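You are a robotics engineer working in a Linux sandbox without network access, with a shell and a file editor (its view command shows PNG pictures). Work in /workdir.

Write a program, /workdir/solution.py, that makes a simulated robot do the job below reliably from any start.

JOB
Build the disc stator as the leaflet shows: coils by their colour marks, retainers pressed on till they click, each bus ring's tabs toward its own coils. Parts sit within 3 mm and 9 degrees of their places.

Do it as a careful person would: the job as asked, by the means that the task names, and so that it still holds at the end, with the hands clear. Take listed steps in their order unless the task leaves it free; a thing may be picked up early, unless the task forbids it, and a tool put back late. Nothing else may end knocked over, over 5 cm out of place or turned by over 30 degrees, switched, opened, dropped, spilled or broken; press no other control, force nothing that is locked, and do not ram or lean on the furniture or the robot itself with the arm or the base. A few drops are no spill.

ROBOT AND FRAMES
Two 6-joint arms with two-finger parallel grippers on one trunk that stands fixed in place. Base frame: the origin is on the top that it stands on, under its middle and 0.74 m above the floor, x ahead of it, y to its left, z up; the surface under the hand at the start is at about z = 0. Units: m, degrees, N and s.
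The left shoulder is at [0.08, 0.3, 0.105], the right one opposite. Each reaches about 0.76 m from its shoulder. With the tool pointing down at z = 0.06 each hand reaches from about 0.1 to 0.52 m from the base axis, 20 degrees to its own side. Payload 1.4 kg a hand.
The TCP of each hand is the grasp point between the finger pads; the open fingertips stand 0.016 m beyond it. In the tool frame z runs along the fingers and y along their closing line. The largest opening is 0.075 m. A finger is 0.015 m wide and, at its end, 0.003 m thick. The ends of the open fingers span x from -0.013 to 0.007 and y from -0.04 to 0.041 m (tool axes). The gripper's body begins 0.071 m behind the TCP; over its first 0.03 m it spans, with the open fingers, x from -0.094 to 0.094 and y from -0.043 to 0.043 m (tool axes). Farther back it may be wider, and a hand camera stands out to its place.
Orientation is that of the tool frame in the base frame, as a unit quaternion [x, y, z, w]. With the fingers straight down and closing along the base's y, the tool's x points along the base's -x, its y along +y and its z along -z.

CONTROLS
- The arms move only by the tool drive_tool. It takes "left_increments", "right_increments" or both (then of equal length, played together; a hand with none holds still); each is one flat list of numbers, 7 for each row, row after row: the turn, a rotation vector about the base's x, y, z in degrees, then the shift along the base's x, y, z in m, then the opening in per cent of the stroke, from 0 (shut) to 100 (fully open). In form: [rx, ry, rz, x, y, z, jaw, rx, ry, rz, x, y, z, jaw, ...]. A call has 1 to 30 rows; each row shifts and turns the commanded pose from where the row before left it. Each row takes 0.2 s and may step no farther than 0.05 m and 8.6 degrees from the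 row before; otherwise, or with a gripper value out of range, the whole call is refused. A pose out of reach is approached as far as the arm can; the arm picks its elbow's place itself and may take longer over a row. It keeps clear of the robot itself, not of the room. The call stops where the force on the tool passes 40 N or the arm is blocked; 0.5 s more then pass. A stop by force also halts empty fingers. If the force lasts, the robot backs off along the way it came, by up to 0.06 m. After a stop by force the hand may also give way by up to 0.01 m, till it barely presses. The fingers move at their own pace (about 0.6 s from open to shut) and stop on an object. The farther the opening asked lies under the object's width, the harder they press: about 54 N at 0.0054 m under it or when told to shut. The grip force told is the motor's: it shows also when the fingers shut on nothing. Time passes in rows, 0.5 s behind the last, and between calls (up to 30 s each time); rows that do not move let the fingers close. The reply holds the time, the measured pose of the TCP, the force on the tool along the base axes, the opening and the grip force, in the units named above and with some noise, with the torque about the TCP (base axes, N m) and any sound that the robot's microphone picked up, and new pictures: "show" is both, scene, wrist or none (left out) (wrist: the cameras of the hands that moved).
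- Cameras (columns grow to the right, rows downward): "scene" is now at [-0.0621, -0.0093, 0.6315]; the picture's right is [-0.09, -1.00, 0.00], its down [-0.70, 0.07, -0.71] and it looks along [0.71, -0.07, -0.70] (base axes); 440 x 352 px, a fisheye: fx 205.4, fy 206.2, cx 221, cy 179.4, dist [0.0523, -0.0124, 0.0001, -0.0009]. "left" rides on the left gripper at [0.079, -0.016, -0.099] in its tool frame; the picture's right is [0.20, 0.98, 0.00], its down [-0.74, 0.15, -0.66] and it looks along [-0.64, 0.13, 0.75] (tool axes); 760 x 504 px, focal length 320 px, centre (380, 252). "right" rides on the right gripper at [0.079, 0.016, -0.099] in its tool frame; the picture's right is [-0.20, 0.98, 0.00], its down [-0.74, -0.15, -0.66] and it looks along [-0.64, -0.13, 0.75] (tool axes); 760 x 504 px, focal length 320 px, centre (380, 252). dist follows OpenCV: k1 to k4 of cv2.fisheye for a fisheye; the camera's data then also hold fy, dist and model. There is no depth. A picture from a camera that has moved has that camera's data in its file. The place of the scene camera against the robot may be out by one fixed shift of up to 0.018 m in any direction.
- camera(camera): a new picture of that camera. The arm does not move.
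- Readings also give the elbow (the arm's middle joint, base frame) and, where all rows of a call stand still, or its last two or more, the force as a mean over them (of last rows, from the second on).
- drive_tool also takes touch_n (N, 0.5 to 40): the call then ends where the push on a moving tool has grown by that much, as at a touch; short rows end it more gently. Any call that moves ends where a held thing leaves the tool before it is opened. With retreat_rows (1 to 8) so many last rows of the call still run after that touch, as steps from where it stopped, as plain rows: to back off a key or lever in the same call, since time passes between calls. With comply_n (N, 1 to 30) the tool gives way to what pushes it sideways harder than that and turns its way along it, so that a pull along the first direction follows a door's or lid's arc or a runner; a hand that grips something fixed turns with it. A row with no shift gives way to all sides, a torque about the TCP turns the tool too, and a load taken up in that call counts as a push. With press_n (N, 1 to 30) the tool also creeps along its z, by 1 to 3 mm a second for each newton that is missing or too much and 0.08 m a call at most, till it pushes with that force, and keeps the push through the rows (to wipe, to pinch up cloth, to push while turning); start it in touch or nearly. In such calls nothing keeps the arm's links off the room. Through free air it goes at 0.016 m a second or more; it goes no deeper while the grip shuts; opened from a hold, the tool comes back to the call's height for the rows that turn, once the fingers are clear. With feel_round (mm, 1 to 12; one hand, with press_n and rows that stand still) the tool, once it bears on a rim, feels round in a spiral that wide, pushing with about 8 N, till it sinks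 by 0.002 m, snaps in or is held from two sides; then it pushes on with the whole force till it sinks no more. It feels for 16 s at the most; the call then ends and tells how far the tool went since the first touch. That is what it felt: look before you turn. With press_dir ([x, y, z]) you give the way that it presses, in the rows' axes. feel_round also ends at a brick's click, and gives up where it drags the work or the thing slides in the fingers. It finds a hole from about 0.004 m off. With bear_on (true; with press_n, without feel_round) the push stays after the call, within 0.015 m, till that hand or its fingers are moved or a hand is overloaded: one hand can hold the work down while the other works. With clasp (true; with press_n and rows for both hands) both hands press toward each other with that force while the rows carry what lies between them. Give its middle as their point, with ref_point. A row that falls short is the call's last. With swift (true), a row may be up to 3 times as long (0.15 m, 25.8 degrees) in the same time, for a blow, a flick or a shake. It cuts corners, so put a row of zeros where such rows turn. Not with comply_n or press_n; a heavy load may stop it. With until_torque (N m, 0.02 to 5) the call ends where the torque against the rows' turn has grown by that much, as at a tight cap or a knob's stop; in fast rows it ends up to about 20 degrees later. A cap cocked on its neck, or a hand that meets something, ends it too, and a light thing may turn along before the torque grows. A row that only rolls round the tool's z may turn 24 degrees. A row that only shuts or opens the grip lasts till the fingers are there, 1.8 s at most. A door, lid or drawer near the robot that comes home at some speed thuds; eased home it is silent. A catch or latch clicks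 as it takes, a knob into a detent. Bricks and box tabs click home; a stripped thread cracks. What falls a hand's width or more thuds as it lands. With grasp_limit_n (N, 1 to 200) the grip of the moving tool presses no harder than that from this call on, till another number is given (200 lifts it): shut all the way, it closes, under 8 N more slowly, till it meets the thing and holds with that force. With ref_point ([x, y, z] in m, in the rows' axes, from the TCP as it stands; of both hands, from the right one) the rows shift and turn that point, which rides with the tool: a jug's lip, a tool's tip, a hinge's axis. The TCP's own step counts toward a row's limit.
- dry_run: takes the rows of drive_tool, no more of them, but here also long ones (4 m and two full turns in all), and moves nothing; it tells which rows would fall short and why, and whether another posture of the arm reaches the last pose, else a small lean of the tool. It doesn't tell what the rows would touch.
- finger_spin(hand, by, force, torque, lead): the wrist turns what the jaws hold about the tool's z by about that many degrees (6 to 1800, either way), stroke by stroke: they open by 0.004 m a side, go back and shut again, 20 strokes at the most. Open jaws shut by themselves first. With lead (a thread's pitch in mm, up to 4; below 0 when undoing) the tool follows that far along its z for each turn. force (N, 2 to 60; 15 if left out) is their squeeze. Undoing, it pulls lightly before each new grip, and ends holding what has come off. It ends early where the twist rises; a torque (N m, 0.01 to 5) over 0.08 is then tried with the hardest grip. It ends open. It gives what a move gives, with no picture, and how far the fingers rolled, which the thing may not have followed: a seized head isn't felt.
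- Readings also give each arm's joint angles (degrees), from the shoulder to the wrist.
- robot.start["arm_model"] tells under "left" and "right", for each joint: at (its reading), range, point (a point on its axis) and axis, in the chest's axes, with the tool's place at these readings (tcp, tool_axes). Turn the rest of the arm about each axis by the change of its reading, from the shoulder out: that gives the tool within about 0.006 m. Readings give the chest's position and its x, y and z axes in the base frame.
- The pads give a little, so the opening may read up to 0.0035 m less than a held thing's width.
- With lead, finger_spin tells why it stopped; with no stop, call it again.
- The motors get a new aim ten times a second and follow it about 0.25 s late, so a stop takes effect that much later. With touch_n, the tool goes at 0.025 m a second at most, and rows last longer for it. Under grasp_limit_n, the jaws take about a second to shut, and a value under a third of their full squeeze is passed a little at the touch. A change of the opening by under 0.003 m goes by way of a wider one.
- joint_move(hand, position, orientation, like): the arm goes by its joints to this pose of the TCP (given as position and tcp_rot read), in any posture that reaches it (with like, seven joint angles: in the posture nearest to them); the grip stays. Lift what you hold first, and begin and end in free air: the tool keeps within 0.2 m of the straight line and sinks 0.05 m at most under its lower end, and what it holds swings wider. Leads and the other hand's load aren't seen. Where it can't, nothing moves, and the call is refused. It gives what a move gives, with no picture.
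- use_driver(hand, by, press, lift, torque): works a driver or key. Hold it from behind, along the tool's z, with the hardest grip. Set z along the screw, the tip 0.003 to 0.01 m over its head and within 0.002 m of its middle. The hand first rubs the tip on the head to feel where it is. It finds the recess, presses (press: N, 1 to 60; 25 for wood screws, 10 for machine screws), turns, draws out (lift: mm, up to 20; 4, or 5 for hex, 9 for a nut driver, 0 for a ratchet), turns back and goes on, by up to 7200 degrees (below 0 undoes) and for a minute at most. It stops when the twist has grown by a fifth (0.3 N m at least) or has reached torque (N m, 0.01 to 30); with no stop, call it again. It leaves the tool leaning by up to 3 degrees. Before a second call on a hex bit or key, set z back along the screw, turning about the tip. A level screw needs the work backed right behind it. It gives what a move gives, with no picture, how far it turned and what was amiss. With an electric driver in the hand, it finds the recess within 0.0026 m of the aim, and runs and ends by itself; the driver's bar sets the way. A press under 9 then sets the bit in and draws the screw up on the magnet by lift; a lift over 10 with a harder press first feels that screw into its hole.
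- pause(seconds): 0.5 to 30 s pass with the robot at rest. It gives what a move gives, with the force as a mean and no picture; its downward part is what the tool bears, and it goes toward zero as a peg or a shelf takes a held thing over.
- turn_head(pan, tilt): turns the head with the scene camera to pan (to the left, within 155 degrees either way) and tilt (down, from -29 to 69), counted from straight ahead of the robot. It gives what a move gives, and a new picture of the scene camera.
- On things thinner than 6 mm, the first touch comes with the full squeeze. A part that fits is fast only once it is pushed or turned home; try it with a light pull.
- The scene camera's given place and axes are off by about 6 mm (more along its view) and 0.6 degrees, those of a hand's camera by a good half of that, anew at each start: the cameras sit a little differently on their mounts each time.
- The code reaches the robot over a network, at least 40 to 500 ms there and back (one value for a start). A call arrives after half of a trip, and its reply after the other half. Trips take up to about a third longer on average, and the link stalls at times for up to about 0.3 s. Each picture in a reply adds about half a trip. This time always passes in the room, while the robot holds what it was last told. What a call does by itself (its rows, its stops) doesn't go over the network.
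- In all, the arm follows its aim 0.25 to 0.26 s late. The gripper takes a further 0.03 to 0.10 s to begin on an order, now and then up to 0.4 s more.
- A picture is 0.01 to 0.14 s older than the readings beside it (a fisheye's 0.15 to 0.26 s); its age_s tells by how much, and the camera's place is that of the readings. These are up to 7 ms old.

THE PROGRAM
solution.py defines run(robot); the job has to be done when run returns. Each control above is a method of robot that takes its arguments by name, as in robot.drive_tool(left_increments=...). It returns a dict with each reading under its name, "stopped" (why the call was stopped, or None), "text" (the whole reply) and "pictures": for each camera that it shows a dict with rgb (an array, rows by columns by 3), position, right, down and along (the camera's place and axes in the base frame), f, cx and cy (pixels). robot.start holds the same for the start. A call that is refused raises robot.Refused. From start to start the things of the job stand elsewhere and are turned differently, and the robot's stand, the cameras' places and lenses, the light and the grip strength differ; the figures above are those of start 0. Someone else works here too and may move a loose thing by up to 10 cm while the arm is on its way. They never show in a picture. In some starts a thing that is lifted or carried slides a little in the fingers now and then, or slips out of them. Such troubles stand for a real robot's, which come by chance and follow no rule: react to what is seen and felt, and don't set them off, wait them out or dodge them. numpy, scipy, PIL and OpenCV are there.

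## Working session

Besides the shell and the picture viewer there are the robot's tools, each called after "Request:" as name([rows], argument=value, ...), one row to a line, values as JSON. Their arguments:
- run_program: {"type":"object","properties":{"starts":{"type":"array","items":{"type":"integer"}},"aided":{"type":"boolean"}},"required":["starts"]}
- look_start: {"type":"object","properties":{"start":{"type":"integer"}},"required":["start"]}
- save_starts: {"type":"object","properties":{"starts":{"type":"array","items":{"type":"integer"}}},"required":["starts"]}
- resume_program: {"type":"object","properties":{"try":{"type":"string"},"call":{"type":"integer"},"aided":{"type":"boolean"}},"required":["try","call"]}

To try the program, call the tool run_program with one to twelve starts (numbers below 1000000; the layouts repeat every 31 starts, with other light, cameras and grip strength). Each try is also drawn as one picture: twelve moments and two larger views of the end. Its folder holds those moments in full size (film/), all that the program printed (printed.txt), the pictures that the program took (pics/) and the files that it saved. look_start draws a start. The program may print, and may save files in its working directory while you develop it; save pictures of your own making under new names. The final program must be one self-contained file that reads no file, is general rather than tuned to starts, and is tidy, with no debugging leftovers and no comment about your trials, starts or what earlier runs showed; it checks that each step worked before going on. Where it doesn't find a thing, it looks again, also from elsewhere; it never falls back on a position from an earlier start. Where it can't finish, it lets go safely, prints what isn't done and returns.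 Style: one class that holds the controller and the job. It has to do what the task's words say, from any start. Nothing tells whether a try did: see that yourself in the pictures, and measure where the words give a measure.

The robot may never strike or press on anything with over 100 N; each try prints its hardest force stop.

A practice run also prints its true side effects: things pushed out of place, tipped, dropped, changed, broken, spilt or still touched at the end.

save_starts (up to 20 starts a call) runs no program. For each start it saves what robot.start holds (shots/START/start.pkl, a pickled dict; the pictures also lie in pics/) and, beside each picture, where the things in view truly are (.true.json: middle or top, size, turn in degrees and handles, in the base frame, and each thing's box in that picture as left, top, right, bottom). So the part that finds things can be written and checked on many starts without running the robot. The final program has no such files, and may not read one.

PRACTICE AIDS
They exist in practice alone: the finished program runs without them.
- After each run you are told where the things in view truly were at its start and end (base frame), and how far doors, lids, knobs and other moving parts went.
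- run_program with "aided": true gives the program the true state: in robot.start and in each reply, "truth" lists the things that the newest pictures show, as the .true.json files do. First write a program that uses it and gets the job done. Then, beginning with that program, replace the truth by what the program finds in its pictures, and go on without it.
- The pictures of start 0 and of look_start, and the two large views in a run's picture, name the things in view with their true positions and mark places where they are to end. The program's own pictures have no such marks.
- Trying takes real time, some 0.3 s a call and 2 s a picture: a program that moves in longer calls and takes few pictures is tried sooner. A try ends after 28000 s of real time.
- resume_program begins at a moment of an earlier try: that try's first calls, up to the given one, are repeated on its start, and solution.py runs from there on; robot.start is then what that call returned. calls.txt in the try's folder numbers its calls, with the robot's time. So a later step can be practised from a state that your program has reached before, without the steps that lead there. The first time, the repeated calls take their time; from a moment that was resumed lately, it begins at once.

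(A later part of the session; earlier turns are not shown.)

```bash
cd /workdir; grep -E "EXP|CYCLE|heard|HEARD|pause|CHECK|touch_n': 6" runs/020_start13/dbg.txt | grep -v "^ *#[0-9]* {} F" | sed 's/  */ /g; s/None None//; s/EXP //' | cut -c1-150 | head -190
```

```text
CYCLE 0 0
 #56 down0 p [320.2 336.1 56.6] F [-0.34, 0.05, 0.56] T [0.01, 0.0, 0.0] w 0.0266 
 #57 down1 p [319.8 336.1 55.2] F [0.42, 0.08, 0.85] T [0.0, 0.01, 0.0] w 0.0266 
 #58 down2 p [319.9 336.1 55. ] F [-0.12, 0.01, 1.97] T [-0.02, 0.0, 0.01] w 0.0266 
 #59 down3 p [320.1 335.8 54. ] F [1.26, 0.15, 5.29] T [-0.18, -0.04, 0.0] w 0.0266 snap None
 #60 up0 p [320.1 335.8 54. ] F [1.52, 1.05, 5.47] T [-0.19, -0.1, 0.01] w 0.0266 
 #61 up1 p [320.1 335.5 54.2] F [0.03, 0.99, 1.86] T [-0.21, -0.03, -0.04] w 0.0266 
 #62 up2 p [320.1 335.3 54.5] F [-0.95, 1.16, -2.26] T [-0.26, -0.01, -0.01] w 0.0266 
 #63 up3 p [319.8 335.8 54.8] F [-1.87, 0.45, -6.0] T [-0.26, 0.0, -0.04] w 0.0266 
 #64 up4 p [320.6 335.5 56.8] F [-0.91, 0.02, -1.46] T [-0.03, -0.05, 0.02] w 0.0266 pop None
CYCLE 0 1
#71 {'touch_n': 6} F [2.6, 0.6, 3.7] z 0.0542 w 0.0266 heard: snap | stopped in row 7 (left hand): TOUCH
pause None [-0.48, 0.66, 1.96]
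 #74 down0 p [319.7 336.2 53.7] F [0.9, 0.76, 5.88] T [-0.23, 0.06, 0.02] w 0.0266 
 #75 down1 p [319.8 336.3 53.4] F [1.83, 0.74, 9.07] T [-0.22, -0.01, 0.03] w 0.0266 
 #76 down2 p [319.9 336.5 52.9] F [0.09, 0.36, 11.92] T [-0.13, -0.06, -0.05] w 0.0266 
 #77 down3 p [319.8 336.4 52.6] F [0.99, 0.27, 15.65] T [-0.04, -0.05, -0.03] w 0.0266 
 #78 down4 p [319.3 336.3 51.9] F [2.67, -0.01, 22.07] T [-0.04, 0.07, -0.01] w 0.0266 
 #79 down5 p [318.4 335.6 51.1] F [2.73, -0.1, 22.82] T [0.08, 0.1, -0.01] w 0.0266 
 #80 down6 p [317.7 335.9 50.6] F [2.43, -0.49, 24.66] T [0.01, 0.15, -0.04] w 0.0266 
 #81 down7 p [317.5 335.2 49.7] F [2.94, -0.22, 28.06] T [-0.01, 0.15, -0.02] w 0.0266 
 #82 down8 p [317.3 335.6 49.2] F [3.64, 0.28, 28.59] T [-0.14, 0.23, 0.05] w 0.0266 
 #83 down9 p [317.2 335.8 47.9] F [3.8, 0.09, 29.04] T [-0.13, 0.2, 0.04] w 0.0266 
 #84 back p [317.3 335.9 48.1] F None T [0.01, 0.04, -0.02] w 0.0266 
 #85 back p [317.5 336.1 49.5] F None T [-0.07, -0.08, -0.02] w 0.0266 
 #86 back p [317.7 336.1 50.6] F None T [-0.09, -0.07, -0.04] w 0.0266 
 #87 back p [318.4 336.2 51.5] F None T [-0.08, 0.02, -0.07] w 0.0266 
 #88 back p [319.5 336.4 51.9] F None T [-0.02, 0.03, 0.01] w 0.0266 
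 #89 back p [319.6 336.4 52.2] F None T [-0.04, 0.01, -0.01] w 0.0266 
 #90 back p [319.7 336.5 52.4] F None T [-0.05, 0.06, 0.0] w 0.0266 
 #91 back p [319.8 336.4 52.7] F None T [-0.07, 0.0, -0.02] w 0.0266 
 #92 back p [319.8 336.4 53.3] F None T [-0.06, -0.17, -0.01] w 0.0266 
 #93 back p [319.6 336.3 53.8] F None T [-0.18, -0.13, -0.01] w 0.0266 
 #94 side0 p [319.9 335.3 53.5] F [-2.43, 0.75, -1.9] T [-0.05, -0.11, -0.01] w 0.0266 
 #95 side1 p [320.2 334.9 53.4] F [-2.95, 0.5, -2.52] T [-0.05, -0.11, -0.02] w 0.0266 
 #96 side2 p [320.4 335.3 53.2] F [-3.27, 0.06, -2.3] T [-0.15, -0.1, 0.02] w 0.0266 
 #97 side3 p [320.9 334.9 53.3] F [-4.41, 0.68, -4.15] T [-0.11, -0.11, -0.06] w 0.0266 
 #98 side4 p [321.1 334.8 53. ] F [-3.94, 0.26, -2.8] T [-0.07, -0.15, -0.03] w 0.0266 
 #99 side5 p [321.3 334.8 53. ] F [-4.77, 0.09, -5.93] T [0.01, -0.18, -0.06] w 0.0266 
 #100 side6 p [321.2 335.5 52.9] F [-4.86, -0.14, -3.5] T [-0.07, -0.14, -0.05] w 0.0266 
 #101 side7 p [321.5 334.5 52.9] F [-5.5, 0.66, -5.77] T [-0.08, -0.12, -0.05] w 0.0266 
 #102 back p [320. 335.9 53.4] F [2.85, 0.89, 3.72] T [-0.04, 0.18, 0.02] w 0.0266 
#105 CHECK True 0.96 101 [ 0.06 0.13 0.04 0.2 -0.11 0.22]
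CYCLE 1 0
 #121 down0 p [277.6 311.7 59.6] F [-0.69, 0.58, 0.38] T [-0.01, 0.02, -0.02] w 0.0267 
 #122 down1 p [277.2 312.6 57.6] F [-0.37, 0.49, -0.54] T [-0.06, -0.15, 0.0] w 0.0267 snap None
 #123 more0 p [277.1 312.3 57.1] F [-1.7, 0.76, 6.94] T [0.04, -0.18, -0.02] w 0.0267 
 #124 more1 p [277.2 312.1 56.8] F [-0.46, 1.74, 10.61] T [-0.03, -0.24, -0.02] w 0.0267 
 #125 more2 p [277. 311.7 56.6] F [0.05, 2.86, 16.61] T [0.1, -0.05, -0.04] w 0.0267 
 #126 more3 p [276. 311.7 55.4] F [-0.22, 2.87, 23.56] T [0.25, 0.04, -0.01] w 0.0267 
 #127 more4 p [274.6 311.4 54.5] F [0.28, 3.25, 24.78] T [0.19, 0.02, -0.05] w 0.0267 
 #128 more5 p [274.2 311.3 52.5] F [0.71, 4.62, 27.41] T [0.04, 0.2, -0.05] w 0.0267 
 #129 up0 p [274.5 311.3 53.5] F [0.02, 4.18, 24.55] T [0.05, 0.15, -0.07] w 0.0267 
 #130 up1 p [275.9 311.9 55.2] F [-0.3, 4.33, 23.15] T [0.03, 0.04, -0.08] w 0.0267 
 #131 up2 p [276.5 311.8 56.2] F [-0.55, 3.28, 18.6] T [0.07, -0.01, -0.02] w 0.0267 
 #132 up3 p [276.8 311.8 56.7] F [-2.1, 1.8, 9.65] T [0.02, -0.2, -0.04] w 0.0267 
 #133 up4 p [277.2 311.7 57. ] F [-2.02, 0.98, 4.45] T [0.01, -0.29, 0.0] w 0.0267 
 #134 up5 p [277.3 311.7 57.2] F [-3.07, 0.59, 1.05] T [-0.08, -0.32, -0.01] w 0.0267 
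 #135 up6 p [277.3 311.7 57.2] F [-2.98, 0.65, 0.89] T [-0.08, -0.25, -0.03] w 0.0267 
 #136 up7 p [277.4 312.1 58.5] F [-1.16, 0.06, -1.27] T [-0.03, 0.06, -0.05] w 0.0267 pop None
CYCLE 1 1
#143 {'touch_n': 6} F [-0.5, -0.8, -2.1] z 0.0573 w 0.0267 heard: snap | stopped in row 7 (left hand): TOUCH
pause None [-0.12, 0.36, 1.74]
 #146 down0 p [277. 313.1 57.3] F [-0.03, 1.34, 4.56] T [0.09, -0.19, -0.06] w 0.0267 
 #147 down1 p [276.9 312.9 57. ] F [0.7, 1.79, 8.29] T [0.03, -0.18, -0.03] w 0.0267 
 #148 down2 p [276.7 312.4 56.3] F [-1.07, 1.52, 10.54] T [0.04, -0.13, -0.01] w 0.0267 
 #149 down3 p [276.6 311.9 56.1] F [-0.53, 3.46, 15.38] T [0.03, 0.0, 0.0] w 0.0267 
 #150 down4 p [276.3 312.3 55.6] F [0.35, 3.53, 22.41] T [0.17, 0.03, -0.03] w 0.0267 
 #151 down5 p [275.7 311.7 54.7] F [-0.58, 3.79, 24.41] T [0.13, 0.1, -0.03] w 0.0267 
 #152 down6 p [274.8 311.8 53.6] F [-0.56, 4.1, 24.66] T [0.09, 0.11, -0.01] w 0.0267 
 #153 down7 p [273.8 311.7 52.3] F [0.47, 4.94, 27.32] T [0.05, 0.22, 0.01] w 0.0267 
 #154 down8 p [273.6 311.6 51.8] F [1.05, 5.88, 30.01] T [0.05, 0.3, -0.01] w 0.0267 
 #155 down9 p [273.6 311.3 51.2] F [-0.05, 6.62, 33.93] T [0.06, 0.24, -0.02] w 0.0267 
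 #156 back p [273.8 311.3 51.5] F None T [0.03, 0.22, -0.04] w 0.0267 
 #157 back p [273.8 311.2 52.4] F None T [0.07, 0.28, 0.01] w 0.0267 
 #158 back p [274.7 311.7 53.4] F None T [0.02, 0.18, -0.03] w 0.0267 
 #159 back p [276.1 311.8 55.3] F None T [0.08, 0.13, -0.02] w 0.0267 
 #160 back p [276.1 312. 55.8] F None T [0.12, 0.11, -0.02] w 0.0267 
 #161 back p [276.3 311.8 56.1] F None T [-0.03, -0.02, 0.0] w 0.0267 
 #162 back p [276.4 312. 56.2] F None T [-0.02, 0.04, 0.0] w 0.0267 
 #163 back p [276.6 311.7 56.6] F None T [-0.17, -0.04, -0.02] w 0.0267 
 #164 back p [276.6 312.2 56.8] F None T [-0.07, -0.09, 0.01] w 0.0267 
 #165 back p [276.7 311.9 57. ] F None T [-0.02, 0.0, 0.0] w 0.0267 
 #166 side0 p [276.7 313.5 57.1] F [-1.83, -1.07, -4.0] T [-0.01, -0.08, -0.03] w 0.0267 
 #167 side1 p [276.7 313.9 57.1] F [-1.81, -2.67, -5.24] T [0.1, -0.12, -0.01] w 0.0267 
 #168 side2 p [277. 314.2 57. ] F [-1.85, -3.53, -6.67] T [0.08, -0.13, -0.03] w 0.0267 
 #169 side3 p [277. 314.7 57. ] F [-1.91, -3.97, -6.84] T [0.11, -0.09, 0.0] w 0.0267 
 #170 side4 p [277. 315.5 57.7] F [-0.71, -1.87, -1.0] T [-0.01, -0.02, -0.03] w 0.0267 pop None
 #171 back p [277. 312. 57.9] F [0.64, 0.71, 1.01] T [0.04, 0.01, 0.0] w 0.0267 
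#174 CHECK True 0.95 99 [-0.17 0.22 1.28 -0.48 -0.08 0.12]
CYCLE 2 0
 #190 down0 p [273.7 243.8 60.2] F [0.41, -0.31, 1.29] T [0.03, 0.07, 0.0] w 0.0267 
 #191 down1 p [273.5 244.1 59.3] F [0.56, -0.51, 0.99] T [-0.11, -0.02, -0.04] w 0.0267 snap None
 #192 up0 p [273.6 244. 59.4] F [-0.17, -0.06, -1.12] T [-0.19, -0.06, 0.0] w 0.0267 
 #193 up1 p [273.6 244. 59.4] F [0.09, 0.03, -2.18] T [-0.2, -0.17, -0.05] w 0.0267 
 #194 up2 p [273.6 244. 59.6] F [-0.76, 0.91, -5.85] T [-0.18, -0.31, -0.07] w 0.0267 
 #195 up3 p [274. 244. 61.3] F [0.15, -0.06, -0.69] T [-0.02, -0.03, -0.01] w 0.0267 pop None
CYCLE 2 1
#202 {'touch_n': 6} F [-1.0, 0.8, -2.2] z 0.0592 w 0.0267 heard: snap | stopped in row 7 (left hand): TOUCH
pause None [-0.92, 1.45, -2.36]
 #205 down0 p [273.2 243.6 58.9] F [-1.77, -0.38, 5.23] T [-0.2, -0.21, 0.01] w 0.0267 
 #206 down1 p [273.1 243.5 58.5] F [-1.64, -1.26, 9.53] T [-0.16, -0.06, 0.02] w 0.0267 
 #207 down2 p [272.8 244. 58. ] F [-2.12, -2.51, 17.47] T [-0.07, 0.19, 0.04] w 0.0267 
 #208 down3 p [273.1 244.3 57.6] F [-4.05, -3.82, 18.61] T [-0.15, 0.06, -0.01] w 0.0267 
 #209 down4 p [272.7 244.7 56.2] F [-3.61, -4.2, 21.23] T [-0.02, 0.22, -0.03] w 0.0267 
 #210 down5 p [271.7 244.7 55. ] F [-2.73, -4.02, 23.9] T [0.01, 0.35, 0.0] w 0.0267 
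 #211 down6 p [271.2 245.2 54.2] F [-4.64, -5.06, 24.86] T [-0.02, 0.25, 0.01] w 0.0267 
 #212 down7 p [270.5 245.5 53.4] F [-4.66, -5.21, 30.34] T [0.01, 0.33, -0.03] w 0.0267 
 #213 down8 p [270.4 245.7 53.1] F [-5.6, -6.63, 33.49] T [-0.01, 0.25, 0.01] w 0.0267 
 #214 down9 p [272.5 244.4 57.6] F None T [-0.03, 0.12, 0.02] w 0.0267 None stopped in row 2 (left hand): the force on the tool passed its limit at 41
 #215 back p [272.7 244.3 58. ] F None T [-0.04, 0.06, 0.02] w 0.0267 
 #216 back p [272.7 244.2 58.3] F None T [0.01, -0.08, 0.03] w 0.0267 
 #217 back p [272.8 244.5 58.6] F None T [0.05, -0.1, 0.05] w 0.0267 
 #218 back p [272.7 244.5 59.1] F None T [-0.08, -0.35, 0.0] w 0.0267 
 #219 back p [272. 243.7 60.2] F None T [-0.01, -0.01, -0.02] w 0.0267 pop None
 #220 back p [272.3 244. 61.2] F None T [-0.01, -0.02, -0.01] w 0.0267 
 #221 back p [272.6 244.4 63.2] F None T [-0.02, -0.02, -0.02] w 0.0267 
 #222 back p [272.2 245.2 64.9] F None T [-0.02, -0.01, 0.02] w 0.0267 
 #223 back p [270.3 245.8 65.9] F None T [-0.02, 0.0, -0.04] w 0.0267 
 #224 back p [270.6 245.2 67.5] F None T [0.01, -0.02, -0.03] w 0.0267 
 #225 side0 p [270.8 245.8 67.2] F [-0.63, 0.12, -0.81] T [-0.02, 0.02, 0.01] w 0.0267 
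 #226 side1 p [272.5 245.5 67.2] F [-0.96, 0.34, -0.12] T [0.01, -0.03, -0.04] w 0.0267 
 #227 side2 p [273.6 245.5 67.3] F [-0.93, 0.05, -0.38] T [0.01, -0.02, 0.03] w 0.0267 
 #228 side3 p [275.8 245.4 67.7] F [-1.27, -0.08, -0.59] T [-0.04, 0.01, 0.02] w 0.0267 
 #229 side4 p [276.6 245.6 67.7] F [-0.98, 0.0, -0.3] T [0.0, 0.0, 0.02] w 0.0267 
 #230 side5 p [278.1 246.5 67.3] F [-0.92, 0.08, -0.49] T [0.02, 0.03, -0.03] w 0.0267 
 #231 side6 p [279.9 246.3 66.8] F [-0.98, 0.07, -0.59] T [-0.01, 0.02, 0.02] w 0.0267 
 #232 side7 p [281.1 245.6 66.8] F [-0.74, 0.13, -0.25] T [0.0, -0.01, -0.02] w 0.0267 
 #233 back p [271.9 245.4 66.7] F [1.03, 0.0, 0.03] T [-0.03, 0.02, 0.0] w 0.0267 
#236 CHECK True 0.61 64 [ 1.39 -2.8 2.41 0.06 -0.74 0.12]
CYCLE 3 0
 #252 down0 p [319. 220.4 59.2] F [-0.44, -0.73, 0.84] T [0.01, 0.07, 0.04] w 0.0266 
 #253 down1 p [318.8 219.9 58.4] F [-0.65, -0.36, 1.4] T [0.02, -0.01, -0.02] w 0.0266 
 #254 down2 p [318.8 219.9 57.2] F [-0.63, -1.08, 4.97] T [0.03, 0.02, 0.0] w 0.0265 snap None
 #255 more0 p [318.5 219.9 56.8] F [-0.98, -2.07, 11.91] T [0.0, 0.16, 0.05] w 0.0266 
 #256 more1 p [318.2 220.1 56.4] F [-1.99, -2.53, 16.43] T [-0.01, 0.05, 0.04] w 0.0266 
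 #257 more2 p [318. 220.2 55.9] F [-3.73, -2.97, 22.0] T [-0.14, 0.09, 0.07] w 0.0266 
 #258 more3 p [317.9 220.4 54.9] F [-4.13, -3.05, 23.64] T [-0.11, 0.09, 0.06] w 0.0266 
 #259 more4 p [317. 220.7 52.9] F [-3.96, -3.06, 24.54] T [-0.09, 0.19, 0.04] w 0.0266 
 #260 more5 p [315.8 221. 51.3] F [-5.68, -2.93, 27.09] T [-0.15, 0.24, 0.05] w 0.0266 
 #261 up0 p [317.5 220.3 53.1] F [-4.95, -3.55, 23.92] T [-0.05, 0.2, 0.02] w 0.0266 
 #262 up1 p [317.8 220.2 53.9] F [-5.28, -3.34, 22.56] T [-0.04, 0.19, 0.01] w 0.0266 
 #263 up2 p [318.3 220.4 55.5] F [-5.52, -3.69, 20.42] T [0.08, 0.09, -0.03] w 0.0266 
 #264 up3 p [318.5 220.4 56. ] F [-4.62, -3.41, 14.73] T [0.05, 0.12, -0.01] w 0.0266 
 #265 up4 p [318.8 220.1 56.6] F [-2.83, -1.7, 9.19] T [-0.02, 0.06, 0.0] w 0.0266 
 #266 up5 p [318.9 220.1 56.8] F [-2.73, -1.15, 5.22] T [0.03, 0.04, 0.03] w 0.0266 
 #267 up6 p [319. 220. 57.] F [-2.13, -0.51, 1.97] T [0.05, 0.0, -0.02] w 0.0266 
 #268 up7 p [318.8 220.2 57.2] F [-1.35, -0.65, -1.87] T [0.16, 0.09, 0.0] w 0.0266 
 #269 up8 p [318.8 220.2 57.2] F [-1.37, -0.82, -1.8] T [0.11, 0.1, 0.05] w 0.0266 
 #270 up9 p [318.8 220.1 57.5] F [-1.93, 0.49, -5.4] T [0.05, -0.07, 0.02] w 0.0266 
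 #271 up10 p [319.4 219.9 59.3] F [-0.13, 0.03, -0.8] T [-0.04, 0.02, 0.02] w 0.0266 pop None
CYCLE 3 1
#278 {'touch_n': 6} F [-1.4, 1.5, -0.5] z 0.0571 w 0.0266 heard: snap | stops so far: 1, the hardest at 41 N | stopped in row 7 (left hand): TOUCH
pause None [-1.9, 0.5, -0.34]
 #281 down0 p [318.5 219.6 56.8] F [-0.44, -0.54, 4.66] T [-0.12, -0.1, 0.02] w 0.0266 
 #282 down1 p [318.5 219.7 56.6] F [-0.59, -1.05, 8.17] T [-0.14, -0.03, 0.01] w 0.0266 
 #283 down2 p [318.3 219.9 55.9] F [-1.61, -2.0, 14.11] T [-0.23, 0.04, 0.06] w 0.0266 
 #284 down3 p [318.3 219.9 55.4] F [-3.48, -1.54, 17.1] T [-0.09, 0.16, -0.02] w 0.0266 
 #285 down4 p [318. 220. 55.3] F [-3.1, -2.92, 21.22] T [-0.1, 0.26, 0.03] w 0.0266 
 #286 down5 p [318. 220.1 55.3] F [-3.29, -3.21, 21.98] T [-0.01, 0.28, 0.0] w 0.0266 
 #287 down6 p [316.7 220.6 53.4] F [-3.52, -3.76, 24.27] T [-0.02, 0.29, 0.0] w 0.0266 
 #288 down7 p [316. 220.9 51.8] F [-4.14, -3.86, 24.98] T [-0.03, 0.23, 0.05] w 0.0266 
 #289 down8 p [315.9 221.5 50.9] F [-5.23, -5.27, 26.54] T [0.02, 0.28, 0.02] w 0.0266 
 #290 down9 p [315.6 221.4 50.2] F [-5.54, -5.52, 31.02] T [0.04, 0.35, -0.01] w 0.0266 
 #291 back p [315.7 221.6 50.4] F None T [0.05, 0.32, 0.09] w 0.0266 
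 #292 back p [317. 220.9 52. ] F None T [-0.02, 0.24, 0.05] w 0.0266 
 #293 back p [317.4 220.6 53.2] F None T [0.06, 0.32, 0.06] w 0.0266 
 #294 back p [317.9 220.4 54.1] F None T [-0.03, 0.18, 0.0] w 0.0266 
 #295 back p [318.2 220.3 55.6] F None T [-0.01, 0.19, 0.03] w 0.0266 
 #296 back p [318.4 220.2 55.8] F None T [0.01, 0.1, 0.01] w 0.0266 
 #297 back p [318.5 220.2 56.1] F None T [0.04, 0.05, -0.01] w 0.0266 
 #298 back p [318.4 220.1 56.1] F None T [0.0, 0.01, 0.01] w 0.0266 
 #299 back p [318.5 220.1 56.6] F None T [0.15, 0.06, -0.04] w 0.0266 
 #300 back p [318.8 220.2 57.1] F None T [0.17, -0.02, 0.07] w 0.0266 
 #301 side0 p [318.9 220.5 57.1] F [-0.78, -2.82, 2.69] T [0.2, 0.16, 0.08] w 0.0266 
 #302 side1 p [319. 221. 57.3] F [0.33, -3.36, 2.86] T [0.13, 0.21, 0.04] w 0.0266 
 #303 side2 p [319.1 221.7 57.2] F [-0.11, -4.35, 2.99] T [0.21, 0.15, 0.01] w 0.0266 
 #304 side3 p [319. 221.9 57.5] F [1.11, -4.55, 0.15] T [0.21, 0.2, 0.04] w 0.0266 
 #305 side4 p [319. 222.1 57.4] F [0.48, -4.84, 3.23] T [0.18, 0.26, 0.0] w 0.0266 
 #306 side5 p [319.1 222.3 57.1] F [-0.53, -5.47, 4.1] T [0.23, 0.24, 0.01] w 0.0266 
 #307 side6 p [319.2 222.5 57.2] F [0.07, -5.89, 4.61] T [0.23, 0.23, -0.01] w 0.0266 
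 #308 side7 p [319.5 223.2 57.5] F [0.67, -6.66, 4.78] T [0.28, 0.31, 0.05] w 0.0266 
 #309 back p [318.6 219.3 57. ] F [-1.88, 1.48, -1.13] T [-0.18, -0.17, 0.02] w 0.0266 
#312 CHECK True 0.94 99 [ 0.04 -0.03 -0.12 -0.3 -0.26 0.05]
CYCLE 4 0
 #328 down0 p [364.6 249.5 61.2] F [-0.28, -0.43, 0.75] T [0.0, 0.02, 0.03] w 0.0266 
 #329 down1 p [364.7 248.9 60. ] F [-1.74, 0.43, 0.68] T [0.02, 0.06, 0.02] w 0.0266 
 #330 down2 p [364.8 249.2 59.7] F [-0.95, -0.31, 2.43] T [-0.04, 0.04, 0.03] w 0.0266 
 #331 down3 p [364.9 249.6 59.4] F [-0.55, -0.9, 3.11] T [-0.01, 0.06, 0.0] w 0.0266 
 #332 down4 p [364.6 249.2 58.5] F [-0.21, -1.1, 7.27] T [-0.04, 0.28, 0.0] w 0.0266 snap None
```

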